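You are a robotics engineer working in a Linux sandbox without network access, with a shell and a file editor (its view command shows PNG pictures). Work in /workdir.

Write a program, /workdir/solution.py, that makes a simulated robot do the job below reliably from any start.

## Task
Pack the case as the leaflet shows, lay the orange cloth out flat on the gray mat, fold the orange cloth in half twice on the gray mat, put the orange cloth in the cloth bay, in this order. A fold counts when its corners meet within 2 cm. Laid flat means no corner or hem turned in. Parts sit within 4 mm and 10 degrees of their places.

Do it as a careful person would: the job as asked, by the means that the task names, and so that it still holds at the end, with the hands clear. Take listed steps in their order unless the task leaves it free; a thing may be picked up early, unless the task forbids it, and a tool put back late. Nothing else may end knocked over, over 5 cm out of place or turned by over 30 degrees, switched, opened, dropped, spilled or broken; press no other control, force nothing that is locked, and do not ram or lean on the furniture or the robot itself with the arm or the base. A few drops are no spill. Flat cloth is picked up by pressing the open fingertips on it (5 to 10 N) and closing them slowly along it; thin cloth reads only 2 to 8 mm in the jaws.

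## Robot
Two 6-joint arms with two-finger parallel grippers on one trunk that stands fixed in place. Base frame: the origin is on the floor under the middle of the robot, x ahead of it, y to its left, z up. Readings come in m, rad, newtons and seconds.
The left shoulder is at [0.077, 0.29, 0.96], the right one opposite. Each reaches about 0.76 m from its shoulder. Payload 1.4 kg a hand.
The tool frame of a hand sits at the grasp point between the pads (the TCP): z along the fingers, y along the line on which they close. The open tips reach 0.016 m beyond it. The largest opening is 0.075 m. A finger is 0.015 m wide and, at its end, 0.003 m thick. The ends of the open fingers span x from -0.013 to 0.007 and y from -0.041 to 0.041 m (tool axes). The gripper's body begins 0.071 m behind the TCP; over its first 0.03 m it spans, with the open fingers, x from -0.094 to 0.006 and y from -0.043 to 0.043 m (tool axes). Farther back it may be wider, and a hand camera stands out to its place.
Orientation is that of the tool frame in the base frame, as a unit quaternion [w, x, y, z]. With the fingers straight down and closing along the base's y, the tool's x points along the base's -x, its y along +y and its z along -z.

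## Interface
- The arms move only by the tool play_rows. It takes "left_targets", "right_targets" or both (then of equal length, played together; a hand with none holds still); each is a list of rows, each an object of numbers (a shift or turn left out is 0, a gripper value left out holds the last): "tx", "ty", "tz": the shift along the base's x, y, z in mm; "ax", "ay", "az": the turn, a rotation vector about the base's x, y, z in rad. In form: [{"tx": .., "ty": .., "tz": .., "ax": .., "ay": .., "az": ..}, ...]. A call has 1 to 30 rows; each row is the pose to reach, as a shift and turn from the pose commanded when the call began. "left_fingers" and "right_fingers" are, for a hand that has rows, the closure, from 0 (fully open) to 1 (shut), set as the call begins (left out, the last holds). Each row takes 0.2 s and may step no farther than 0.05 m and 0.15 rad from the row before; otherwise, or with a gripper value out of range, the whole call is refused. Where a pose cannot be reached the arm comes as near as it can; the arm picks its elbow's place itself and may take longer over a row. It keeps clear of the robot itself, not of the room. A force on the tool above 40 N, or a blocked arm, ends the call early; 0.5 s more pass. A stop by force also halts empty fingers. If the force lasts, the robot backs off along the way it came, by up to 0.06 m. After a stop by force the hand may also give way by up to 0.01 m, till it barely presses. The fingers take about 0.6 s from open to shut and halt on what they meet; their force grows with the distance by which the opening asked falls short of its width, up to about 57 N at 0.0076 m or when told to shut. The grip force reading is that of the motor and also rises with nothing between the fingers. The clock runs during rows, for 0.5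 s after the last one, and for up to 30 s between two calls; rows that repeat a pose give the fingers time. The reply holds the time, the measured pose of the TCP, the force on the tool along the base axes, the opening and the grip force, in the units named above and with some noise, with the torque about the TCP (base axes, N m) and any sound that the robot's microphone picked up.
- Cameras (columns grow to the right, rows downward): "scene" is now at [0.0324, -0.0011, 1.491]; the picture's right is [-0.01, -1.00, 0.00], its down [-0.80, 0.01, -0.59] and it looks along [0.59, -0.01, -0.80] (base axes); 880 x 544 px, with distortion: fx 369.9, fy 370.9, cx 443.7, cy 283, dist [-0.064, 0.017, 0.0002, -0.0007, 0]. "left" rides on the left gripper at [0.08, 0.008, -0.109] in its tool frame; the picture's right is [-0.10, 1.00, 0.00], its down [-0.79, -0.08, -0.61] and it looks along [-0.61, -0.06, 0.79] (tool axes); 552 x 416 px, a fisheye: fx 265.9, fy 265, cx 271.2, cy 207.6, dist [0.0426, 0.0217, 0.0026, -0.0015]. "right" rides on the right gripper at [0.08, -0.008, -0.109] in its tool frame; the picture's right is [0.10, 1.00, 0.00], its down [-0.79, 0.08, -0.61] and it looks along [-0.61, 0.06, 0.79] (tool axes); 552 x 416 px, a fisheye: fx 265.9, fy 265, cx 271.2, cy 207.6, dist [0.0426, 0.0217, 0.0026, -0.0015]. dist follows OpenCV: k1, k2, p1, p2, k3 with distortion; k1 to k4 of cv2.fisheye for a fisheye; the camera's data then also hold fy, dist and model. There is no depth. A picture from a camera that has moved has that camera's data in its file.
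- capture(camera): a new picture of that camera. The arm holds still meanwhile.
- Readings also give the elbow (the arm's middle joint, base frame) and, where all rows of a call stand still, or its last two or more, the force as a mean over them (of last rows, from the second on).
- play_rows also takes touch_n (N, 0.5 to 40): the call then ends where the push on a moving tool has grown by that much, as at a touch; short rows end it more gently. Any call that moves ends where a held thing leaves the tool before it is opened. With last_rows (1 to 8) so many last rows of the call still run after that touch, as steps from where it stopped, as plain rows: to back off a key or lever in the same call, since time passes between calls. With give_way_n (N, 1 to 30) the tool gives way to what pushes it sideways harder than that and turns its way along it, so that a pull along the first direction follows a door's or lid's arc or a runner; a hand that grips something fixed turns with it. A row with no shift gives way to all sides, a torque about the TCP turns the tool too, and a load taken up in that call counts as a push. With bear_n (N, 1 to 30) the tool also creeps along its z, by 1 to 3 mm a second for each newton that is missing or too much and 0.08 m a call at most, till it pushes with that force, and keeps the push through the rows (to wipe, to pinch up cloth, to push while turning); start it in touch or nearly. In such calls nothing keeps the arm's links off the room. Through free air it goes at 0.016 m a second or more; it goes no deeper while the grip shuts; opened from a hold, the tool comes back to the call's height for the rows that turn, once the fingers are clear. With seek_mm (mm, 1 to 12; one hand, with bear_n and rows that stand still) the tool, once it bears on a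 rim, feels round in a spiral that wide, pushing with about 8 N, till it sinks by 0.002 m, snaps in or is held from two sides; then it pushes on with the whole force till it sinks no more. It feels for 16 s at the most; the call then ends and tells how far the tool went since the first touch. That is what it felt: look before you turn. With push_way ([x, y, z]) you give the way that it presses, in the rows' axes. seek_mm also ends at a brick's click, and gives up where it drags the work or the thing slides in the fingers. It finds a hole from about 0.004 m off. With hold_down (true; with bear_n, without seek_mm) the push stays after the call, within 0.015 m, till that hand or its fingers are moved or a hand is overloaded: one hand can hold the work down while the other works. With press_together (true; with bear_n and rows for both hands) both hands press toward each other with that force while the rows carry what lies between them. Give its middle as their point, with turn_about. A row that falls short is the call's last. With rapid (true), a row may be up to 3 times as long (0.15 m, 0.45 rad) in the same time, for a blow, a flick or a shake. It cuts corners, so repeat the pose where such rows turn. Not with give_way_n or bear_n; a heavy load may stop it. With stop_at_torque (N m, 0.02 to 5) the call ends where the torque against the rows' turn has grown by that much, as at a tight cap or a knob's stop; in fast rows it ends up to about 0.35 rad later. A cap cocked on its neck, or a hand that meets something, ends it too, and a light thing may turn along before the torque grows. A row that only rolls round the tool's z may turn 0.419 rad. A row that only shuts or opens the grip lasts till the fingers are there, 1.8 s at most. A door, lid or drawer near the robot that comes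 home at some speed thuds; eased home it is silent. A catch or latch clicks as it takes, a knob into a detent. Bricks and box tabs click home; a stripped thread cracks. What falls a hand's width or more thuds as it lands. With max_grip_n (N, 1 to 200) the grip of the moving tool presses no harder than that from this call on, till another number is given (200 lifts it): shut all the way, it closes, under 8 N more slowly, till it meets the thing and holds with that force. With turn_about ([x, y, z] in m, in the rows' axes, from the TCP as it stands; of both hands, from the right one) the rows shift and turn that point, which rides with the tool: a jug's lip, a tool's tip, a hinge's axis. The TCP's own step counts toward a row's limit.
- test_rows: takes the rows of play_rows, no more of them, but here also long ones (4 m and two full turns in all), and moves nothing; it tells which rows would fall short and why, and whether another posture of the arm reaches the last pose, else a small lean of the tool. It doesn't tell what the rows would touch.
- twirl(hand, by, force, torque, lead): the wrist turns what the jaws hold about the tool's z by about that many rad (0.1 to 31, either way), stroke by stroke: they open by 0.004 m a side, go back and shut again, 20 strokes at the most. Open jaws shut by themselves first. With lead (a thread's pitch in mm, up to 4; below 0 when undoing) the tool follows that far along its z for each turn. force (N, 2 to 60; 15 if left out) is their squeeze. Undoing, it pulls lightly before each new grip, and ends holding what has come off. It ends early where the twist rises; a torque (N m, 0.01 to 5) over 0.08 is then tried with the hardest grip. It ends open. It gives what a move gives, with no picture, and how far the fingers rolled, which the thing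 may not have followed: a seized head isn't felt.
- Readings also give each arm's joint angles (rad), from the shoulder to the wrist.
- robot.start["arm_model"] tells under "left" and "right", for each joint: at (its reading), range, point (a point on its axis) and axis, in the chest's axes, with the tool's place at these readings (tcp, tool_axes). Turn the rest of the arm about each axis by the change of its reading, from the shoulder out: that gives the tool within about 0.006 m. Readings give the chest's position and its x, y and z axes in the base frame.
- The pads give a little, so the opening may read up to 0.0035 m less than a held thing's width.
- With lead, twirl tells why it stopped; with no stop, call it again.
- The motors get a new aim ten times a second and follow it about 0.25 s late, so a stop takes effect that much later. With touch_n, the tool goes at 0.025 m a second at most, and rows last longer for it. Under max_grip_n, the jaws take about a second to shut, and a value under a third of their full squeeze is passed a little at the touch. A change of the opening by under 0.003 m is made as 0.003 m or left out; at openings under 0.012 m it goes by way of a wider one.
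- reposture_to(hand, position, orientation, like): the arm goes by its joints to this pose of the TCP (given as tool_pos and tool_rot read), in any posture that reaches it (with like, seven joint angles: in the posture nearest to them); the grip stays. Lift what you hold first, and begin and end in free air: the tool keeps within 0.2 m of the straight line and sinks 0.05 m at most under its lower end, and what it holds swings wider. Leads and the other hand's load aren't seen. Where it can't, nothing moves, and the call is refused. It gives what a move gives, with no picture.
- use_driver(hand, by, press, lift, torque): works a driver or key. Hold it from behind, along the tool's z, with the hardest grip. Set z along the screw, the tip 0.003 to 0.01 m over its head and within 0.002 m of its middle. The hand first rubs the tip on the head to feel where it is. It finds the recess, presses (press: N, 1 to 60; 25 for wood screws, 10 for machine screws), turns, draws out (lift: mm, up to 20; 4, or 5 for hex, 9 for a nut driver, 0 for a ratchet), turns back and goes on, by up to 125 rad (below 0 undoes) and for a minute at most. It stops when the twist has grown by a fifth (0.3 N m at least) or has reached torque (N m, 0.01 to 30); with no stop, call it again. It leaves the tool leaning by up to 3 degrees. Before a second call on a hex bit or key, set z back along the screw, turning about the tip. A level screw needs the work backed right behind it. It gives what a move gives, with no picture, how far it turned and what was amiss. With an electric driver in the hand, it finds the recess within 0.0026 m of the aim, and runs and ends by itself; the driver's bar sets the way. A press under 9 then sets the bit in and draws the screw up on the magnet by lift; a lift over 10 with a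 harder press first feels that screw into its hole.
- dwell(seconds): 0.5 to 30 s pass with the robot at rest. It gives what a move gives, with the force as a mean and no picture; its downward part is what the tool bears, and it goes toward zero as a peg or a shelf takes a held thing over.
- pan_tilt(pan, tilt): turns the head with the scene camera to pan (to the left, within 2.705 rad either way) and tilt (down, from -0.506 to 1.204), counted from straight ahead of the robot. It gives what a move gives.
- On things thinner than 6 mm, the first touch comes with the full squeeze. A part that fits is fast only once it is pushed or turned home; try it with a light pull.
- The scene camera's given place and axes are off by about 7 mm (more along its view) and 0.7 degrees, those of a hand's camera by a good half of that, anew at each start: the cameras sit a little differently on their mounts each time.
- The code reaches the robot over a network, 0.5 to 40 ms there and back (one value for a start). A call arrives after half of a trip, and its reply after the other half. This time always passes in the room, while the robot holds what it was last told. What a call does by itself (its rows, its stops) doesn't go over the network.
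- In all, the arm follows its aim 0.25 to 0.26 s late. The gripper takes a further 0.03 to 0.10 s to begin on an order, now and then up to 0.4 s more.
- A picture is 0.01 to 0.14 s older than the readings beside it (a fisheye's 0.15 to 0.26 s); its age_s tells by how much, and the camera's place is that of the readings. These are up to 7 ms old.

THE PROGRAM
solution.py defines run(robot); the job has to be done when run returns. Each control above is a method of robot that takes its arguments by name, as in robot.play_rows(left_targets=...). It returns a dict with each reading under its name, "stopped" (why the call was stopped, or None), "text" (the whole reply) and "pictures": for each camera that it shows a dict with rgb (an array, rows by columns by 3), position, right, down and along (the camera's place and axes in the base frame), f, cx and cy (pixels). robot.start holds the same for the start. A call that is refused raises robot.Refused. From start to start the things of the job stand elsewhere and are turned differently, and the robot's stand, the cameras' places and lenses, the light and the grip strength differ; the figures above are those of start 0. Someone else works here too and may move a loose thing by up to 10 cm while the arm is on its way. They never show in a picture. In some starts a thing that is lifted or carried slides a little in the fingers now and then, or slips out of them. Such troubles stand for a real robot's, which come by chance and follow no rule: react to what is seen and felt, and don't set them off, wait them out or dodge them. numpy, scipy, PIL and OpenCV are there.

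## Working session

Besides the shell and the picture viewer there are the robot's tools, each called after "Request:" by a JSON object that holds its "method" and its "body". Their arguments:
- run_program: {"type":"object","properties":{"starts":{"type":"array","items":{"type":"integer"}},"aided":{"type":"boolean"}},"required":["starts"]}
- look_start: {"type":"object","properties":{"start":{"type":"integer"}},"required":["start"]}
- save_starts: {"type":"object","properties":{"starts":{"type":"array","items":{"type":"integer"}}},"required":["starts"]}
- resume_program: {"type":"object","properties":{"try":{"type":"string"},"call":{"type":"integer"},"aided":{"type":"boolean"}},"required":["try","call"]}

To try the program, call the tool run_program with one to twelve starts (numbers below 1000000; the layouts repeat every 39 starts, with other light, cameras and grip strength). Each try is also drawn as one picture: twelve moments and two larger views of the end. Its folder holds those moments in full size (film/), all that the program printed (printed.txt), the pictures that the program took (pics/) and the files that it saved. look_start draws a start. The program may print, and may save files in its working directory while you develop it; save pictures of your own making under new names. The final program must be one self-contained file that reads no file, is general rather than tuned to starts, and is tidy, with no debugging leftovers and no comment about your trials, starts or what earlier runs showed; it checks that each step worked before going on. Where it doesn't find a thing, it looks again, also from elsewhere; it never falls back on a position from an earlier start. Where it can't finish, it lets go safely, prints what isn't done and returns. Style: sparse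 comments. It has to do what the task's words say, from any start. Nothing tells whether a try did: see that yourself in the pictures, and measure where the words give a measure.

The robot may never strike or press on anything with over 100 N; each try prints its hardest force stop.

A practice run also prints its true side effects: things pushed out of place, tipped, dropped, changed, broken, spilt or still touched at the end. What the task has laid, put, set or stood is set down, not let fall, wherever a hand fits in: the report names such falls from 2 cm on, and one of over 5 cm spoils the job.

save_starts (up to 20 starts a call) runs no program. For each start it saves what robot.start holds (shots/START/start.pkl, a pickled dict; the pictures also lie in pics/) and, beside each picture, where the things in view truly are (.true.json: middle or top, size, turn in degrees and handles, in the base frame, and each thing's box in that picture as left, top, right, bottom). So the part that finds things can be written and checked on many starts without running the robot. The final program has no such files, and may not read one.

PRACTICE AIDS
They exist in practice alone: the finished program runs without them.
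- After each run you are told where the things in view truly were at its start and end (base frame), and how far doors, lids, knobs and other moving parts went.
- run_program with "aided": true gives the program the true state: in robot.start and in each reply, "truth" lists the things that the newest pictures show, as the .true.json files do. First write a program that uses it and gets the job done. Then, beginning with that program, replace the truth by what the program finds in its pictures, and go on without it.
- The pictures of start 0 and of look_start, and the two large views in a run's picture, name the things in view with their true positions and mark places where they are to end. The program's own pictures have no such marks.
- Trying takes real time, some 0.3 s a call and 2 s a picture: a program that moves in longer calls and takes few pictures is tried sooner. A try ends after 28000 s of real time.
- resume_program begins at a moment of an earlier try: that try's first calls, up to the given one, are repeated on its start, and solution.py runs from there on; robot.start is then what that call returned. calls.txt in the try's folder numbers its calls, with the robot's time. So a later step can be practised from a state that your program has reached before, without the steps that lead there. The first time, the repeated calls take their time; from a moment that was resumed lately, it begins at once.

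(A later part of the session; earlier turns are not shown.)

```bash
cd /workdir && cat src/h_pinch.py src/i_outline.py src/j_cloth.py | cut -c1-200 | grep -v '# DEV$' | head -c 29000
```

```text
NIB, JAWS = vec(0.0, 0.0, 0.014), 0.03
STIFFNESS = vec(75, 75, 75, 15, 15, 15)
# The hand as balls (tool x, y, z, radius), and the arm's as shares of its links (link, share, radius).
HAND_BALLS = np.array([(x, y, -0.085, 0.026) for x in (-0.076, -0.044, -0.012) for y in (-0.032, 0.0, 0.032)]
                      + [(-0.044, 0, -0.135, 0.04), (-0.03, 0, -0.045, 0.038), (-0.008, 0, -0.008, 0.022),
                         (0.045, 0, -0.118, 0.01), (0.086, 0, -0.116, 0.016)])
ARM_BALLS = ((0, 0.3, 0.055), (0, 0.65, 0.055), (1, 0.0, 0.055), (1, 0.35, 0.045), (1, 0.7, 0.045), (2, 0.0, 0.05),
             (2, 1.0, 0.053))
RADII = np.r_[HAND_BALLS[:, 3], [ball[2] for ball in ARM_BALLS]].astype(np.float32)
LEANS, ROLLS = (-0.3, -0.15, 0.0, 0.15, 0.3, 0.45, 0.6, 0.72), (-0.5, -0.25, 0.0, 0.25, 0.5)


def combined(*values):
    return np.array(list(itertools.product(*values)))


def heading_of(way):
    return float(np.arctan2(way[1], way[0]))


def towards(angle):
    return vec(np.cos(angle), np.sin(angle), 0.0)


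def nib_poses(point, angles):
    """For rows of yaw, lean and roll: the tool's poses that have the lowest edge of the shut fingertips at the point."""
    R = Rotation.from_euler("ZYX", np.reshape(angles, (-1, 3)) * (1, -1, -1)).as_matrix() @ DOWN
    T = np.tile(np.eye(4), (len(R), 1, 1))
    T[:, :3, :3] = R
    T[:, :3, 3] = point - R @ NIB - (R[:, 2] @ (FINGER_FACE[:2] - NIB).T).min(1)[:, None] * UP
    return T


def lowering(yaw, way):
    """The sign of the roll that lowers the finger on this side."""
    return np.sign(towards(yaw + np.pi / 2) @ way)


def balls_of(arm, T):
    """The middles of the balls that stand for the arm, for each of the tool's poses."""
    joints = arm.chain.postures(T)[2]
    links = [joints[:, k] * (1 - share) + joints[:, k + 1] * share for k, share, _ in ARM_BALLS]
    hand = HAND_BALLS[:, :3] @ T[:, :3, :3].transpose(0, 2, 1) + T[:, None, :3, 3]
    return np.concatenate([hand, np.stack(links, 1)], 1).astype(np.float32)


def arms_apart(first, second):
    """The least gap between two arms, for each pose of the one with each of the other."""
    a, b = first.reshape(-1, 3) - first[0, 0], second.reshape(-1, 3) - first[0, 0]
    distance = np.sqrt(np.maximum(dot(a, a)[:, None] + dot(b, b) - 2 * a @ b.T, 0))
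    return (distance.reshape(len(first), len(RADII), len(second), -1) - RADII[:, None, None] - RADII).min((1, 3))


class Stances:
    """How a hand can come to have its tips at a point and slide on: rows of yaw, lean and roll, each with a cost."""

    def __init__(self, arm, point, angles, cost, slide=None, coming=()):
        self.arm, self.point, self.coming = arm, point, coming
        self.slides = [np.zeros(3)] + ([] if slide is None else [slide])
        margin = np.min([self._margins(nib_poses(point + slide, angles)) for slide in self.slides], 0)
        cost = cost + 0.4 * (np.maximum(0.3 - margin, 0) / 0.25) ** 2
        keep = np.flatnonzero(margin > 0.07)
        keep = keep[np.argsort(cost[keep])][:120]
        self.angles, self.T, self.cost = angles[keep], nib_poses(point, angles)[keep], cost[keep]

    def _margins(self, T):
        q, bend, _ = self.arm.chain.postures(T)
        q, limits = q - self.arm.errors[:6], self.arm.chain.limits
        return np.minimum(np.minimum(q - limits[:, 0], limits[:, 1] - q).min(1), bend - 0.34)

    def sound(self, k, room, opening, rise):
        near, poses = room.around(self.point, 0.3), [shifted(self.T[k], slide) for slide in self.slides]
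        passed = (nudged(T, gap(T, poses[0]) * share) for T in self.coming for share in (0.33, 0.67))
        return (all(room.clearance(T, opening, near)[0] > 0.009 and room.over_case(T, opening) and self.arm.ease(T) > 0
                    for T in poses) and all(room.clearance(T, 0.0, near)[0] > 0.006 for T in passed)
                and (not rise or self.arm.ease(shifted(poses[-1], rise * UP)) > -0.03))


def best_stances(choices, room, opening, rise=0.0):
    """The cheapest stance of each hand that keeps it clear of the room and the other arm, and the cost of them."""
    if not all(len(choice.cost) for choice in choices):
        return None, np.inf
    total = choices[0].cost[:, None] + (choices[1].cost if len(choices) > 1 else 0.0)
    if len(choices) > 1:
        apart = arms_apart(*(balls_of(choice.arm, choice.T) for choice in choices))
        total = np.where(apart > 0.02, total + (np.maximum(0.045 - apart, 0) / 0.02) ** 2, np.inf)
    while np.isfinite(total.min()):
        picks = np.unravel_index(np.argmin(total), total.shape)
        unsound = [n for n, choice in enumerate(choices) if not choice.sound(picks[n], room, opening, rise)]
        if not unsound:
            return [choice.angles[k] for choice, k in zip(choices, picks)], float(total.min())
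        for n in unsound:
            np.moveaxis(total, n, 0)[picks[n]] = np.inf
    return None, np.inf


class Handling:
    """How one or two hands pinch the cloth at the first of their points and carry it through the others.

    closings are the headings along which the fingers should close, turns how far the cloth has turned at each point;
    held gives the stances of hands that hold it already, slides how far they go on from the last point, and dips, for
    each point, toward which side and how far they should roll."""

    def __init__(self, room, routes, closings=None, turns=None, held=None, slides=None, opening=JAWS, slack=0.45,
                 rolls=ROLLS, dips=None):
        self.arms, self.opening, self.slides, self.cost = list(routes), opening, slides or {}, np.inf
        self.routes = {arm: np.array(route) for arm, route in routes.items()}
        self.count, self.helpers = len(self.routes[self.arms[0]]), []
        self.rolls, self.dips = np.array(rolls), np.zeros((self.count, 3)) if dips is None else dips
        self.turns = turns or {arm: np.zeros(self.count) for arm in self.arms}
        starts = [([held[arm] for arm in self.arms], 0.0)] if held else self._starts(room, closings, slack)
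        for first, cost in starts:
            angles, cost = self._follow(room, first, cost)
            if cost < self.cost:
                self.cost, self.angles = cost, {arm: np.array(angles)[:, n] for n, arm in enumerate(self.arms)}

    @property
    def feasible(self):
        return bool(np.isfinite(self.cost))

    def _starts(self, room, closings, slack):
        grid = combined(np.linspace(-slack, slack, 7), LEANS, (0.0,))
        cost = (grid[:, 0] / slack) ** 2 + (grid[:, 1] / 0.9) ** 2
        slides = self.slides if self.count == 1 else {}
        choices = [[Stances(arm, self.routes[arm][0], grid + (wrap(closings[arm] + turn), 0, 0), cost, slides.get(arm))
                    for turn in (-np.pi / 2, np.pi / 2)] for arm in self.arms]
        return sorted((best_stances(both, room, self.opening, 0.03) for both in itertools.product(*choices)),
                      key=lambda start: start[1])

    def _follow(self, room, first, total):
        angles = [first]
        for k in range(1, self.count):
            if total >= self.cost:
                return None, np.inf
            choices, last = [], k == self.count - 1
            for n, arm in enumerate(self.arms):
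                yaw, before = first[n][0] + self.turns[arm][k], angles[-1][n]
                wanted = vec(yaw, 0, towards(yaw + np.pi / 2) @ self.dips[k])
                steps = np.r_[-0.8, -0.4, -0.2, 0, 0.2, 0.4, 0.8, wanted[0] - before[0] + vec(-0.3, -0.15, 0, 0.15, 0.3)]
                options = combined(before[0] + steps[np.abs(steps) < 1.1], LEANS, wanted[2] + self.rolls)
                change = options - before - (self.turns[arm][k] - self.turns[arm][k - 1], 0, 0)
                cost = ((options - wanted) / ((0.25, 0.8, 0.1) if last else (0.8, 1.0, 0.7))) ** 2 + (change / 0.9) ** 2
                slide, coming = self.slides.get(arm) if last else None, nib_poses(self.routes[arm][k - 1], before)
                choices.append(Stances(arm, self.routes[arm][k], options, cost.sum(1), slide, coming))
            picks, cost = best_stances(choices, room, self.opening if last else 0.0, 0.03 * last)
            angles.append(picks)
            total += cost * (1 if last else 1 / self.count)
        return angles, total

    def assist(self, room, arm, point):
        """Adds the other hand, to bear on a point while this one takes hold, if there is room for it."""
        grid = combined(np.linspace(-0.9, 0.9, 7), LEANS, arm.side * vec(0.45, 0.6))
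        cost = np.sum((grid - arm.side * vec(0.6, 0, 0.6)) ** 2, 1)
        choices = [Stances(own, self.routes[own][0], self.angles[own][:1], np.zeros(1)) for own in self.arms]
        picks = best_stances([*choices, Stances(arm, point, grid, cost)], room, self.opening, 0.03)[0]
        if picks:
            self.arms, self.helpers = [*self.arms, arm], [arm]
            self.routes[arm], self.angles[arm] = point[None], picks[-1][None]

    def only(self, arm):
        own = copy.copy(self)
        own.arms = [arm]
        return own

    def shift(self, shifts):
        for arm, shift in shifts.items():
            self.routes[arm] = self.routes[arm] + shift

    def pose(self, arm, k, shift=0.0):
        return nib_poses(self.routes[arm][k] + shift, self.angles[arm][k])[0]

    def poses(self, keys, shift=0.0):
        return {arm: [self.pose(arm, k, shift) for k in keys] for arm in self.arms}

    def above(self, room, k, height, back=0.0):
        """Poses over one of the points, drawn back toward the shoulders, turned as little as may be from those there."""
        grid = combined((-0.3, 0, 0.3), LEANS, ROLLS)
        choices = []
        for arm in self.arms:
            options = grid + (self.angles[arm][k][0], 0, 0)
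            way = (self.routes[arm][k] - arm.base) * (1, 1, 0)
            point = self.routes[arm][k] + height * UP - unit(way) * np.clip(norm(way) - 0.27, 0, back)
            choices.append(Stances(arm, point, options, np.sum((options - self.angles[arm][k]) ** 2, 1) / 0.2))
        picks = best_stances(choices, room, self.opening)[0] or [self.angles[arm][k] for arm in self.arms]
        return {choice.arm: nib_poses(choice.point, row)[0] for choice, row in zip(choices, picks)}


def pressing(arm, T, force):
    """Joint angles to command so that the tool at this pose pushes with that force."""
    q = arm.joints_for(T, arm.aimed)[0]
    return q + force @ arm.chain.forward(q)[1][:3] / STIFFNESS


SOUND, SLACK = 1.6, 0.017


def line_through(points):
    """The middle of some points, the way in which they run from first to last, and how far they stray from it."""
    middle = points.mean(0)
    _, spreads, axes = np.linalg.svd(points - middle, full_matrices=False)
    return middle, axes[0] * np.sign(axes[0] @ (points[-1] - points[0])), spreads[1] / np.sqrt(len(points))


def crossing(first, second):
    steps = np.linalg.lstsq(np.c_[first[1], -second[1]], second[0] - first[0], rcond=None)[0]
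    return first[0] + steps[0] * first[1]


class Corner:
    """A point of an outline, with the straight sides that meet there; flaw is low for a corner of the hem."""

    def __init__(self, rim, index, steps=np.arange(6, 34)):
        self.index, self.tip, self.parallax = index, rim[index], 0.0
        lines = [line_through(rim.take(index + way * steps, 0, mode="wrap")) for way in (-1, 1)]
        self.sides = [line[1] for line in lines]
        self.inward = unit(sum(self.sides))
        self.angle = float(np.arccos(np.clip(self.sides[0] @ self.sides[1], -1, 1)))
        self.apex = crossing(*lines)
        self.blunt = norm(self.apex - self.tip)
        self.point = self.apex if self.blunt < 0.006 else self.tip
        self.flaw = abs(self.angle - np.pi / 2) / 0.35 + max(self.blunt - 0.003, 0) / 0.004 + sum(
            line[2] for line in lines) / 0.002

    @property
    def doubt(self):
        return min(self.flaw, 6.0) + max(self.parallax - 0.007, 0) / 0.005


def orange_in(view, site, xs, ys, z):
    """Which points of a level plane the view shows as cloth, and which it shows at all."""
    shade, seen = from_above(view, shades(view, site), z, xs, ys)
    orange = seen & (shade[..., 1] > 0.33) & (shade[..., 2] < 0.1 - 0.6 * shade[..., 1])
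    orange = cv2.morphologyEx(orange.astype(np.uint8), cv2.MORPH_OPEN, np.ones((3, 3)))
    return cv2.morphologyEx(orange, cv2.MORPH_CLOSE, np.ones((5, 5))) > 0, seen


def polygon_area(points):
    return float(np.sum(np.cross(points, np.roll(points, -1, 0))[:, 2]) / 2)


class Outline:
    """The cloth's rim on a level plane, as a view shows it: points a millimetre apart, anticlockwise."""

    def __init__(self, view, site, z=TABLE_Z):
        middle = site.poses["mat"][:3, 3]
        self.xs, self.ys = middle[0] + np.arange(-0.26, 0.3, 0.001), middle[1] + np.arange(-0.56, 0.44, 0.001)
        self.site, self.z = site, z
        self.orange, seen = orange_in(view, site, self.xs, self.ys, z + 0.001)
        self.free = ndimage.minimum_filter(seen, 25, mode="constant")
        found = max(cv2.findContours(self.orange.astype(np.uint8), cv2.RETR_EXTERNAL, cv2.CHAIN_APPROX_NONE)[0],
                    key=cv2.contourArea, default=np.zeros((1, 1, 2), np.int32))
        self.area, self.corners, self.rim = cv2.contourArea(found) * 1e-6, [], np.zeros((1, 3))
        if self.area < 0.002:
            return
        cells = found[:, 0, ::-1]
        rim = np.c_[self.xs[cells[:, 0]], self.ys[cells[:, 1]], np.full(len(cells), z)]
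        rim = ndimage.gaussian_filter1d(rim, 1.0, 0, mode="wrap")
        rim = np.vstack([rim, rim[:1]])[::1 if polygon_area(rim) > 0 else -1]
        along = np.r_[0, np.cumsum(np.linalg.norm(np.diff(rim, axis=0), axis=1))]
        self.rim = np.column_stack([np.interp(np.arange(0, along[-1], 0.001), along, rim[:, k]) for k in range(3)])
        back, on = (unit(np.roll(self.rim, way * 16, 0) - self.rim) for way in (1, -1))
        sharp = np.where(np.cross(on, back)[:, 2] > 0, dot(back, on), -1)
        peaks = (sharp == ndimage.maximum_filter1d(sharp, 25, mode="wrap")) & (sharp > -0.8)
        self.corners = [Corner(self.rim, index) for index in np.flatnonzero(peaks & self.free[self._cells(self.rim)])]

    def compare(self, others):
        """Notes how far each corner lies from its like in the other outlines; that grows with its height."""
        for corner in self.corners:
            corner.parallax = min([min([norm(corner.tip - like.tip) for like in other.corners
                                        if like.inward @ corner.inward > 0.6] + [0.025])
                                   for other in others if other.free[self._cells(corner.tip)]], default=0.012)

    def _cells(self, points):
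        cells = np.round((points[..., :2] - (self.xs[0], self.ys[0])) / 0.001).astype(int)
        return np.clip(cells[..., 0], 0, len(self.xs) - 1), np.clip(cells[..., 1], 0, len(self.ys) - 1)

    def mismatch(self, view, point, reach):
        """The share of the plane near a point in which another view differs: there the cloth is raised, or has moved."""
        steps = np.arange(-reach, reach + 0.0005, 0.001)
        orange, seen = orange_in(view, self.site, point[0] + steps, point[1] + steps, self.z + 0.001)
        near = np.dstack(np.meshgrid(steps, steps, indexing="ij"))
        seen &= np.linalg.norm(near, axis=2) < reach
        return float(np.mean((orange != self.orange[self._cells(near + point[:2])])[seen])) if seen.mean() > 0.4 else 0.0

    def covers(self, point, margin=0.012):
        return bool(self.orange[self._cells(point)] and np.linalg.norm(self.rim - point, axis=1).min() > margin)

    def on_mat(self, margin):
        return bool(self.site.within("mat", self.rim, MAT_HALF + margin).all())

    def thickest(self):
        """Points well inside the cloth, the farthest from its rim first."""
        depth = ndimage.distance_transform_edt(self.orange)[::10, ::10]
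        cells = np.argwhere(depth > 12)
        cells = 10 * cells[np.argsort(-depth[depth > 12])]
        points = np.c_[self.xs[cells[:, 0]], self.ys[cells[:, 1]], np.full(len(cells), self.z)]
        return points[apart(points, 0.035, 6)] if len(points) else points

    def ears(self):
        """Where an open cloth has a corner turned in: the middle of each crease, with the hems that point beyond it."""
        box, ears = cv2.boxPoints(cv2.minAreaRect(np.float32(self.rim[:, :2]))), []
        for way in box - box.mean(0) if self.area > max(0.6 * SIDE ** 2, 0.84 * cv2.contourArea(box)) else ():
            ear = Corner(self.rim, np.argmax(self.rim[:, :2] @ way), np.arange(45, 100))
            ear = Corner(self.rim, np.argmin(np.linalg.norm(self.rim - ear.apex, axis=1)), np.arange(45, 100))
            if (0.006 < (ear.tip - ear.apex) @ ear.inward < 0.05 and abs(ear.angle - np.pi / 2) < 0.45
                    and not any(corner.flaw < SOUND and norm(corner.tip - ear.tip) < 0.025 for corner in self.corners)):
                ears.append(ear)
        return ears

    def strays(self, first, second):
        """How far the rim strays from the straight way from one corner on to another."""
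        rim = np.roll(self.rim, -first.index, 0)[:(second.index - first.index) % len(self.rim)]
        return float(np.abs(np.cross(rim - first.point, unit(second.point - first.point))[:, 2]).max())

    def open_quad(self):
        """The corners of a cloth that lies all but open, or None."""
        quad = self.quad()
        return quad if quad and self.area > 0.78 * SIDE ** 2 and sides_of(quad).min() > SIDE - 0.05 else None

    def tucks(self):
        """Where the cloth may be turned in, as points on the crease and the ways from there to where its rim belongs.

        Each side of full length, the straightest first, tells where the hem opposite to it should lie."""
        tucks, quad = [(ear.tip, ear.apex - ear.tip) for ear in self.ears()], self.area > 0.7 * SIDE ** 2 and self.quad()
        strays = {k: self.strays(quad[k], quad[k - 3]) for k in range(4)
                  if quad and abs(sides_of(quad)[k] - SIDE) < SLACK}
        for k in sorted((k for k in strays if strays[k] < 0.014), key=strays.get):
            first, second, third, fourth = (corner.point for corner in quad[k:] + quad[:k])
            along = unit(second - first)
            across = SIDE * min(unit(fourth - first), unit(third - second), key=lambda way: abs(way @ along))
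            for end in (first + across + 0.015 * along, second + across - 0.015 * along, (first + second) / 2 + across):
                crease = self.rim[np.argmin(np.linalg.norm(self.rim - end, axis=1))]
                if SLACK < norm(end - crease) < 0.085 and (end - crease) @ across > 0:
                    tucks.append((crease, end - crease))
        return tucks

    def along(self, first, second):
        """How far it is along the rim from one corner on to another."""
        return (second.index - first.index) % len(self.rim) / 1000

    def quad(self):
        """The four corners that span the most, anticlockwise from the near right one; None unless they span the whole."""
        corners = max(itertools.combinations(self.corners, 4), default=None,
                      key=lambda four: polygon_area(np.array([corner.point for corner in four])))
        if corners is None or abs(polygon_area(np.array([corner.point for corner in corners])) / self.area - 1) > 0.12:
            return None
        first = int(np.argmin([corner.point[0] + corner.point[1] for corner in corners]))
        return corners[first:] + corners[:first]


def sides_of(quad):
    """The lengths of the right, far, left and near sides."""
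    return np.array([norm(quad[k - 3].point - quad[k].point) for k in range(4)])


SIDE, FROM_HEM, FROM_SIDE = 0.265, 0.023, 0.012
EMPTY, FRICTION, PINCH_N, SWING_Z = 0.0006, 0.9, 7.0, 0.89
# The most that a ridge of one layer reads in the jaws, squeezed hard and lightly.
SINGLE = (0.00185, 0.00215)


def curve(start, end, height, shape):
    """Points from the start to the end, by rows of the share of the way and the share of the height."""
    runs, heights = np.array(shape, float).T
    return start + np.outer(runs, end - start) + np.outer(heights * height, UP)


RISING = ((0, 0), (0, 0.12), (0.1, 0.4), (0.3, 0.7), (0.6, 0.95), (1, 1))
TRAILING = ((0, 1), (0, 0.91), (0.17, 0.82), (0.35, 0.71), (0.57, 0.53), (0.8, 0.32), (1.07, 0.11), (1.06, 0.08), (1, 0))
OVERTURNING = (*TRAILING[:6], (0.88, 0.24), (0.8, 0.15), (0.66, 0.06), (0.6, 0))
TURNING = ((0, 0), (0.08, 0.25), (0.24, 0.62), (0.42, 0.94), (0.58, 1), (0.74, 0.72), (0.9, 0.3), (1, 0))


class Grip:
    """Where to pinch a corner so that the ridge in the fingers runs along its hem to the next corner, or the last."""

    def __init__(self, corner, onward):
        self.along = unit(corner.inward + (1 if onward else -1) * np.cross(corner.inward, UP))
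        self.into = unit(corner.inward - (1 if onward else -1) * np.cross(corner.inward, UP))
        self.point = corner.point + FROM_HEM * self.into + FROM_SIDE * self.along


class Hands:
    """Both hands' ways with the cloth."""

    def __init__(self, rig, bodies):
        guard = np.mgrid[0.176:0.177, -0.44:0.441:0.011, TABLE_Z:0.9:0.012].reshape(3, -1).T
        self.rig, self.site, self.room = rig, rig.site, Room(rig.site, [guard, *bodies])
        self.arms = (rig.left, rig.right)
        self.mat = rig.site.poses["mat"][:3, 3] + TABLE_Z * UP
        self.outline, self.wary = None, True

    def rise(self, arm):
        """Lifts a hand straight till it is high enough to swing, and if need be toward the middle of its reach."""
        for height, aside in ((0.03, 0.0), (0.03, 0.5), (0.05, 0.4), (0.05, 0.4), (0.03, 1.0), (0.05, 0.4), (0.05, 0.0)):
            if arm.at[2] > SWING_Z:
                return
            with contextlib.suppress(Unfinished):
                easy = (arm.base + (0.3, -0.15 * arm.side, 0) - arm.at) * (1, 1, 0)
                self.rig.move(arm, [shifted(arm.T, height * (UP + aside * unit(easy)))], rest=1)
        if arm.at[2] < SWING_Z - 0.03:
            raise Unfinished("the %s hand can't be lifted" % arm.name)

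    def passing(self, goals):
        """In which order both hands had best swing to these poses, and how far apart the arms stay then."""
        paths = {arm: [arm.aimed, *self.rig.swing(arm, goals[arm])] for arm in self.arms}
        apart = arms_apart(*(balls_of(arm, np.array([arm.true_at(q) for q in path])) for arm, path in paths.items()))
        rows = np.minimum(np.arange(1, max(apart.shape))[:, None], np.array(apart.shape) - 1)
        left, right = self.arms
        options = [([(left, right)], apart[tuple(rows.T)].min()),
                   ([(left,), (right,)], min(apart[1:, 0].min(), apart[-1].min())),
                   ([(right,), (left,)], min(apart[0, 1:].min(), apart[:, -1].min()))]
        return max(options, key=lambda option: min(option[1], 0.02))

    def swing(self, goals, opening):
        """Swings the hands to poses; hands that would meet on the way first draw apart."""
        for _ in range(3):
            order, room = self.passing(goals) if len(goals) == 2 else ([goals], np.inf)
            between = (self.rig.left.at - self.rig.right.at) * (1, 1, 0)
            if room > 0.008 or norm(between) > 0.25:
                break
            for arm in self.arms:
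                with contextlib.suppress(Unfinished):
                    self.rig.move(arm, [shifted(arm.T, 0.03 * arm.side * unit(between) + 0.01 * UP)], rest=1)
        return next(filter(None, (self.rig.go({arm: goals[arm] for arm in arms}, opening) for arms in order)), None)

    def stand_by(self, arms):
        """Sends the hands to the sides of the mat, where their cameras look at it."""
        for arm in arms:
            self.rise(arm)
        grid = combined((-0.9, -0.6, -0.3, 0, 0.3, 0.6, 0.9), LEANS, ROLLS)
        cost = np.sum(((grid - (0, 0.6, 0)) / (0.6, 0.2, 0.7)) ** 2, 1)
        posts = [Stances(arm, vec(min(self.mat[0], 0.38), self.mat[1] + 0.28 * arm.side, 1.0),
                         grid - (arm.side * np.pi / 2, 0, 0), cost) for arm in arms]
        if goals := {post.arm: post.T[0] for post in posts if norm(post.arm.at - post.T[0, :3, 3]) > 0.03}:
            self.swing(goals, OPEN)

    def survey(self):
        """The cloth's outline; unless it lies on the mat, with the arms out of the way and from more than one side."""
        self.rig.face(self.mat - (0, 0.06, 0))
        self.outline = Outline(self.rig.scene(), self.site)
        for aside in (-0.3, 0.15):
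            if not self.outline.on_mat(0.05):
                self.rig.park(self.arms)
                self.rig.face(self.mat + (0, aside, 0))
                self.outline = max(self.outline, Outline(self.rig.scene(), self.site), key=lambda outline: outline.area)
        log('area %.3f' % (self.outline.area / SIDE ** 2), ' '.join('%s(%d,%d a%d f%.1f)' % ('x' if self.truth is None or self.truth[0] is None or (d := np.linalg.norm((self.truth[0] - c.point)[:, :2]
        return self.outline

    def look_from_the_sides(self):
        self.stand_by(self.arms)
        self.outline.compare([Outline(self.rig.look(arm), self.site) for arm in self.arms])

    @staticmethod
    def check(stopped):
        if stopped:
            raise Setback(stopped)

    def bear(self, handling, k, steps, opening=None, push=0.0):
        """Presses down near one of the points, by steps of a shift for each hand and a force."""
        self.rig.play({arm: [pressing(arm, handling.pose(arm, k, shifts.get(arm, 0) - 0.002 * UP), push - newtons * UP)
                             for shifts, newtons in steps] for arm in handling.arms}, opening, free=False)

    def glide(self, routes, newtons, pinning=()):
        """Slides the pressing fingers through their poses, pushing ahead by what friction holds them back."""
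        counts, paths = np.max([self.rig.counts(poses, 0.009) for poses in routes.values()], 0), {}
        for arm, poses in routes.items():
            rows = [(nudged(T, share * gap(T, on)), unit(gap(T, on)[:3]))
                    for T, on, count in zip(poses, poses[1:], counts) for share in np.arange(1, count + 1) / count]
            force = PINCH_N + 1 if arm in pinning else newtons
            paths[arm] = [pressing(arm, shifted(T, -0.002 * UP), force * (FRICTION * way - UP))
                          for T, way in rows + [rows[-1], rows[-1], (poses[-1], 0.0)]]
        self.rig.play(paths, free=False)

    def slide(self, handling, k, shifts, newtons=3.0):
        routes = {arm: [handling.pose(arm, k), handling.pose(arm, k, shift)] for arm, shift in shifts.items()}
        self.glide(routes, newtons, handling.helpers)
        handling.shift(shifts)

    def come_down(self, handling):
        """Goes down to the first points, unless the cloth no longer lies there as it was seen."""
        rig, arms = self.rig, handling.arms
        self.check(not handling.feasible and "the cloth is out of reach")
        log('press', [(a.name, ((handling.routes[a][0] - self.mat) * 1000).astype(int)[:2].tolist(), handling.angles[a][0].round(2).tolist(), handling.angles[a][-1].round(2).tolist()) for a in arms], 
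        if idle := [arm for arm in self.arms if arm not in arms and arm.at[0] > 0.15]:
            rig.park(idle)
        openings = {arm: handling.opening * (arm not in handling.helpers) for arm in arms}
        self.check(self.swing(handling.above(self.room, 0, 0.17, 0.06), openings))
        self.check(rig.play(rig.lines({arm: [T] for arm, T in handling.above(self.room, 0, 0.09).items()}, 0.03, 1)))
        change = max(self.outline.mismatch(rig.look(arm), handling.routes[arm][0], 0.05) for arm in arms)
        self.wary = not self.wary or change < 0.3
        self.check(not self.wary and "the cloth was moved")
        self.check(rig.play(rig.lines({arm: [handling.pose(arm, 0, height * UP) for height in (0.03, 0.012, 0.005)]
                                       for arm in arms}, 0.03, 1)))

    def press(self, handling, newtons):
        self.come_down(handling)
        self.bear(handling, 0, [({}, newtons * share) for share in (0, 0.5, 1, 1)])

    def pinch(self, handling):
        """Takes up a ridge of the top layer."""
        self.press(handling, PINCH_N)
        self.bear(handling, 0, [({}, PINCH_N)], 0.0)
        self.test_grip(handling, {})

    def plough(self, handling, thickness, push, pinned=None, thickest=OPEN):
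        """Takes up all layers at a side: the outer finger, skimming the mat, closes on the inner one at the first point.

        If a point is to be pinned, the other hand bears on it meanwhile, so that the layers don't shift."""
        arm, wide, inward = handling.arms[0], handling.opening, handling.into
        self.check(not handling.feasible and "the cloth is out of reach")
        openings = np.r_[np.linspace(wide, 0.0125, round((wide - 0.0125) / 0.009) + 1), 0]
        stance = handling.angles[arm][0]
        rolls = lowering(stance[0], -inward) * thickness / np.maximum(openings - 0.0015, 0.012
```

```bash
cd /workdir && cat src/k_spread.py | cut -c1-200 | grep -v '# DEV$'
```

```text
SPAN = SIDE - 2 * FROM_SIDE - 0.01
SQUARE = SIDE / 2 * np.array([(-1, -1, 0), (1, -1, 0), (1, 1, 0), (-1, 1, 0)])


class Spreader:
    """Lays the cloth out flat on the mat."""

    def __init__(self, hands):
        self.hands, self.rig, self.room = hands, hands.rig, hands.room
        x, y = hands.mat[0], np.clip(0.065, hands.mat[1] - 0.045, hands.mat[1] + 0.05)
        near = max(0.26, x - 0.145)
        self.courses = {1: (vec(min(x + 0.19, near + 0.3), y, TABLE_Z), vec(near, y, TABLE_Z)),
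                        -1: (vec(max(0.2, x - 0.21), y, TABLE_Z), vec(min(x + 0.125, 0.51), y, TABLE_Z))}
        nearest = np.clip(x - 0.15, 0.235, 0.28) + SIDE / 2
        self.bounds = (vec(nearest, max(y - 0.015, hands.mat[1] - 0.045), TABLE_Z),
                       vec(nearest + 0.008, min(y + 0.015, hands.mat[1] + 0.055), TABLE_Z))
        self.chance = np.random.default_rng(0)
        self.tucks, self.areas = 0, []
        self.begin()

    def begin(self, shunned=(), doubt=0.0, drawn=((), None)):
        """Notes that the cloth lies anew: at which points not to take it next, and which corner was drawn into reach."""
        self.shunned, self.doubt, self.drawn, self.brushed, self.pulls = shunned, doubt, drawn, [], []

    def dragging(self, grip, goal, partner):
        """One hand presses on a corner and slides it over the table, till its hem points to another place."""
        shares = np.linspace(0, 1, 4)
        turns = shares * wrap(heading_of(partner - goal) - heading_of(grip.along))
        route = np.linspace(grip.point + 0.005 * (grip.along - grip.into), goal, 4)
        return min((Handling(self.room, {arm: route}, {arm: heading_of(route[1] - arm.base) - turns[-1] / 2 + np.pi / 2},
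                             {arm: turns}, opening=0.014, slack=0.6, rolls=(0,)) for arm in self.hands.arms),
                   key=lambda handling: handling.cost)

    def drag(self, handling):
        self.hands.press(handling, 4.0)
        self.hands.glide(handling.poses(range(handling.count)), 4.0)
        self.begin(drawn=handling.drawn)
        self.hands.withdraw(handling)

    def lifting(self, left, right, over):
        """Both hands take a corner each and lift the cloth, to lay it with the same face up or turned over."""
        grips = dict(zip(self.hands.arms, (left, right)))
        ahead = vec(np.sign(np.cross(left.along, left.into)[2]), 0, 0)
        span = min(norm(left.point - right.point), SPAN - 0.012)
        start, end = self.courses[-ahead[0] if over else ahead[0]]
        way = curve(start, end, SIDE - 0.002, OVERTURNING if over else TRAILING)
        routes, turns = {}, {}
        for arm, grip in grips.items():
            beside = vec(0, arm.side * span / 2, 0)
            routes[arm] = [*curve(grip.point, 0.7 * start + 0.3 * end + beside, SIDE * 1.04, RISING),
                           0.4 * start + 0.6 * end + beside + 0.12 * UP,
                           way[-1] + beside + (0, 0.01 * arm.side, 0) - 0.015 * ahead]
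            turns[arm] = vec(0, 0, 0.25, 0.6, 0.9, 1, 1, 1) * wrap(-arm.side * np.pi / 2 - heading_of(grip.along))
        closings = {arm: heading_of(grip.into) for arm, grip in grips.items()}
        handling = Handling(self.room, routes, closings, turns, slack=0.3)
        handling.ahead, handling.way, handling.over = ahead, way, over
        return handling

    def stretch(self, handling):
        """Moves the hands apart till the hem hangs straight, or the cloth holds them back; returns their span."""
        rig, (left, right) = self.rig, handling.arms
        span = norm(handling.routes[left][5] - handling.routes[right][5])
        for wider in np.linspace(span, SPAN, 2 + int((SPAN - span) / 0.014))[1:]:
            poses = {arm: handling.pose(arm, 5, (0, arm.side * (wider - span) / 2, 0)) for arm in handling.arms}
            stopped = rig.play(rig.lines({arm: [T] for arm, T in poses.items()}, rest=1), free=False)
            behind = sum(arm.side * (apply(poses[arm], NIB) - apply(arm.T, NIB))[1] for arm in handling.arms)
            if stopped or behind > 0.009 or min(left.width, right.width) < EMPTY:
                return wider - behind
        return SPAN

    def lay(self, lift):
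        hands, arms = self.hands, lift.arms
        hands.pinch(lift)
        hands.carry(lift, 1, 5, 0.03)
        span = max(self.stretch(lift), 0.21)
        routes, rest = {}, {}
        for arm in arms:
            beside = vec(0, arm.side * (span / 2 - 0.001), 0.002)
            routes[arm] = [lift.routes[arm][5] * (1, 0, 1) + (0, lift.way[0, 1] + beside[1], 0), *(lift.way + beside)]
            rest[arm] = np.full(len(routes[arm]), lift.angles[arm][0, 0] + lift.turns[arm][5] - lift.angles[arm][5, 0])
        down = Handling(self.room, routes, turns=rest, held={arm: lift.angles[arm][5] for arm in arms},
                        slides={arm: -0.022 * lift.ahead for arm in arms})
        hands.carry(down, 1, 1, free=span > SPAN - 0.005)
        hands.carry(down, 2, step=0.04, free=False)
        hands.open_out(down, -1, {arm: -lift.ahead for arm in arms})
        hands.slide(down, -1, {arm: -0.003 * lift.ahead + (0, 0.004 * arm.side, 0) for arm in arms})
        held = [route[-1] + 0.06 * lift.ahead * lift.over for route in down.routes.values()]
        self.begin(held, 4.0 if lift.over else 1.0)
        hands.withdraw(down)

    def fetching(self, arm, point, into):
        """One hand lifts the cloth at a point and trails it across the mat."""
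        middle, ahead = vec(min(self.hands.mat[0], 0.38), self.hands.mat[1], TABLE_Z + 0.002), vec(0, arm.side, 0)
        start, end = middle - 0.09 * ahead, middle + 0.15 * ahead
        route = [*curve(vec(*point[:2], self.hands.site.floor(point)), start, 0.28, RISING),
                 *curve(start, end, 0.28, TRAILING)[3:]]
        turns = np.clip(np.arange(len(route)) / 4 - 0.25, 0, 1) * wrap(heading_of(-ahead) - heading_of(into))
        return Handling(self.room, {arm: route}, {arm: heading_of(into)}, {arm: turns}, slides={arm: 0.015 * ahead})

    def fetch(self, outline, corners):
        """Shakes the cloth up or brings it back to the mat: by the first of these corners in reach, or by its middle."""
        holds = [(grip.point, grip.into) for corner in corners for grip in (Grip(corner, True), Grip(corner, False))]
        for point, into in holds + [(point, towards(turn)) for point in outline.thickest() for turn in (0, np.pi / 2)]:
            fetch = min((self.fetching(arm, point, into) for arm in self.hands.arms), key=lambda handling: handling.cost)
            if fetch.feasible:
                self.hands.pinch(fetch)
                self.hands.carry(fetch, step=0.03)
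                self.hands.open_out(fetch, -1, {arm: unit(slide) for arm, slide in fetch.slides.items()})
                self.begin(drawn=((0, 1), fetch.routes[fetch.arms[0]][-1]))
                self.hands.withdraw(fetch)
                return
        raise Setback("the cloth is not seen or out of reach")

    def stroking(self, outline, crease, way):
        """One hand strokes outward over a crease while the other, if there is room for it, pins the cloth behind."""
        start, heading = crease - way - 0.014 * unit(way), heading_of(way)
        pins = [start - reach * towards(heading + turn) for reach in (0.15, 0.11) for turn in (0, -0.5, 0.5, -0.9, 0.9)]

        def plan(arm, pinned):
            closings = {helper: heading_of(pin - helper.base) + np.pi / 2 for helper, pin in pinned.items()}
            stroke = Handling(self.room, {arm: [start]} | {helper: [pin] for helper, pin in pinned.items()},
                              {arm: heading} | closings, slides={arm: crease + way - start}, opening=0.0, slack=1.2)
            stroke.helpers = list(pinned)
            return stroke

        alone = {arm: stroke for arm in self.hands.arms if (stroke := plan(arm, {})).cost < 6}
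        both = (plan(arm, {helper: pin}) for pin in filter(outline.covers, pins)
                for arm, helper in itertools.permutations(self.hands.arms)
                if arm in alone and (pin - start)[1] * arm.side < 0.02)
        return next((stroke for stroke in itertools.islice(both, 6) if stroke.cost < 6),
                    min(alone.values(), key=lambda stroke: stroke.cost, default=None))

    def brush(self, outline):
        """Turns out a corner or hem that may be turned in on top; tells whether there was one."""
        for crease, way in outline.tucks() if self.tucks else ():
            if all(norm(crease - point) > 0.08 for point in self.brushed):
                self.brushed.append(crease)
                stroke = self.stroking(outline, crease, way)
                if stroke:
                    self.hands.press(stroke, 2.5)
                    self.hands.slide(stroke, 0, {arm: stroke.slides.get(arm, 0.0) for arm in stroke.arms}, 2.5)
                    self.hands.withdraw(stroke)
                    return True
        return False

    def misses(self, quad):
        """The way from each corner to its place in the nearest square that lies on the mat and in easy reach."""
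        points = np.array([corner.point for corner in quad])
        own = points - points.mean(0)
        turn = np.arctan2(np.cross(SQUARE, own)[:, 2].sum(), dot(SQUARE, own).sum())
        return np.clip(points.mean(0), *self.bounds) + SQUARE @ rot_z(np.clip(turn, -0.05, 0.05)).T - points

    def smoothing(self, pulls):
        """Both hands press on a corner each and slide it by a shift."""
        options = []
        for arms in (self.hands.arms, self.hands.arms[::-1]):
            chosen = {arm: pulls[arms.index(arm)] for arm in self.hands.arms}
            points = {arm: corner.point + 0.018 * corner.inward for arm, (corner, _) in chosen.items()}
            options.append(Handling(self.room, {arm: [point] for arm, point in points.items()},
                                    {arm: heading_of(point - arm.base) + np.pi / 2 for arm, point in points.items()},
                                    slides={arm: shift for arm, (_, shift) in chosen.items()}, opening=0.012, slack=1.5))
        return min(options, key=lambda handling: handling.cost)

    def smooth(self, outline, needed):
        """Draws the side that gains the most by it taut and toward its place; tells whether any was worth it."""
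        quad = outline.open_quad()
        if not quad or any(corner.flaw > 3 for corner in quad) or any(ear.blunt > 0.012 for ear in outline.ears()):
            return False
        misses, options = self.misses(quad), []
        if len(self.pulls) > 5 or (len(self.pulls) > 1 and norm(misses) > 0.8 * self.pulls[-2]):
            return False
        for k in range(4):
            along = unit(quad[k].point - quad[k - 1].point)
            outward, shifts = np.cross(along, UP), misses[[k - 1, k]]
            gain = (shifts[1] - shifts[0]) @ along + 0.5 * np.maximum(shifts @ outward - 0.004, 0).sum()
            shifts = shifts - np.outer(np.minimum(shifts @ outward, 0), outward) + np.outer((-0.0015, 0.0015), along)
            options.append((gain, list(zip((quad[k - 1], quad[k]), shifts))))
        worth = 0.003 if needed else 0.009 + 0.0015 * len(self.pulls)
        for gain, pulls in sorted(options, key=lambda option: -option[0]):
            if gain > worth and (handling := self.smoothing(pulls)).feasible:
                self.pulls.append(norm(misses))
                self.hands.press(handling, 3.0)
                self.hands.slide(handling, 0, handling.slides)
                self.hands.withdraw(handling)
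                return True
        return False

    def touch_up(self, outline, needed):
        """Brushes or smooths the cloth where it lies; tells whether there was anything to do."""
        return ((needed and not self.pulls and self.brush(outline)) or self.smooth(outline, needed)
                or (needed and self.brush(outline)))

    def pairs(self, outline):
        """Pairs of corners that may be the ends of one hem, the likeliest first, each with its doubt."""
        shunned = [(point, self.doubt) for point in self.shunned] + [(ear.tip, 3.0) for ear in outline.ears()]
        if (quad := outline.quad()) and outline.area > 0.7 * SIDE ** 2:
            short = sides_of(quad) < SIDE - SLACK
            shunned += [(quad[k].point, 3.0) for k in range(4) if short[k] and short[k - 1] and short.sum() == 2]
        hems = {}
        for k in range(4) if (quad := outline.open_quad()) else ():
            sides, pair = np.roll(sides_of(quad), -k), (quad[k], quad[k - 3])
            hems[pair] = np.clip((sides[1::2].min() - sides[::2].min()) / 0.01, -2, 2) + outline.strays(*pair) / 0.008 - 1
        ranked = [(pair[0].doubt + pair[1].doubt + abs(outline.along(*pair) - 0.25) / 0.035 + hems.get(pair, 0)
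                   + sum(doubt for point, doubt in shunned for corner in pair if norm(corner.point - point) < 0.05)
                   - 4 * any(norm(pair[k].point - self.drawn[1]) < 0.05 for k in self.drawn[0]), *pair)
                  for pair in itertools.permutations(outline.corners, 2)
                  if 0.07 < norm(pair[0].point - pair[1].point) < 1.45 * SIDE]
        return sorted(ranked, key=lambda pair: pair[0])

    def rearrange(self, outline):
        """Lifts and lays the cloth by its likeliest hem, or first draws that hem within reach of both hands.

        What stays turned in after that lies underneath with a set crease; turning the cloth over brings it up."""
        self.hands.look_from_the_sides()
        tucked = bool(outline.tucks())
        self.tucks += tucked
        over = tucked and self.tucks % 2 == 0
        self.areas = [*self.areas[-2:], outline.area / SIDE ** 2]
        stalled = len(self.areas) == 3 and np.ptp(self.areas) < 0.07 and (not tucked or self.tucks > 6)
        best, pairs = (np.inf, None), [] if stalled else self.pairs(outline)[:4]
        for doubt, first, second in pairs:
            if doubt >= best[0]:
                break
            grips = Grip(first, True), Grip(second, False)
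            lift = min(self.lifting(*grips, over), self.lifting(*grips[::-1], over), key=lambda handling: handling.cost)
            options = [(doubt + 0.1 * lift.cost, self.lay, lift)]
            if lift.cost > 4 and outline.area < 0.6 * SIDE ** 2:
                k = int(np.argmin([grip.point[1] for grip in grips]))
                left = grips[1 - k].point
                aside = max(min(left[1] - 0.22, 0.02), self.hands.mat[1] - 0.16)
                goal = vec(np.clip(left[0] + 0.06, 0.3, 0.43), aside, TABLE_Z)
                if norm(goal - grips[k].point) > 0.05:
                    drag = self.dragging(grips[k], goal, left)
                    drag.drawn = (k,), goal
                    options.append((doubt + (1.2 if self.drawn[0] else 0.4) + 0.02 * drag.cost, self.drag, drag))
            best = min(best, *options, key=lambda option: option[0])
        if best[1] is None:
            self.areas = []
            self.fetch(outline, sorted(outline.corners, key=lambda corner: corner.doubt + self.chance.uniform(0, 1)))
        else:
            best[1](best[2])


def is_flat(outline):
    quad = outline.quad()
    return bool(quad and outline.area > 0.93 * SIDE ** 2 and sides_of(quad).min() > SIDE - SLACK
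                and all(corner.flaw < SOUND for corner in quad) and outline.on_mat(0.006))
```

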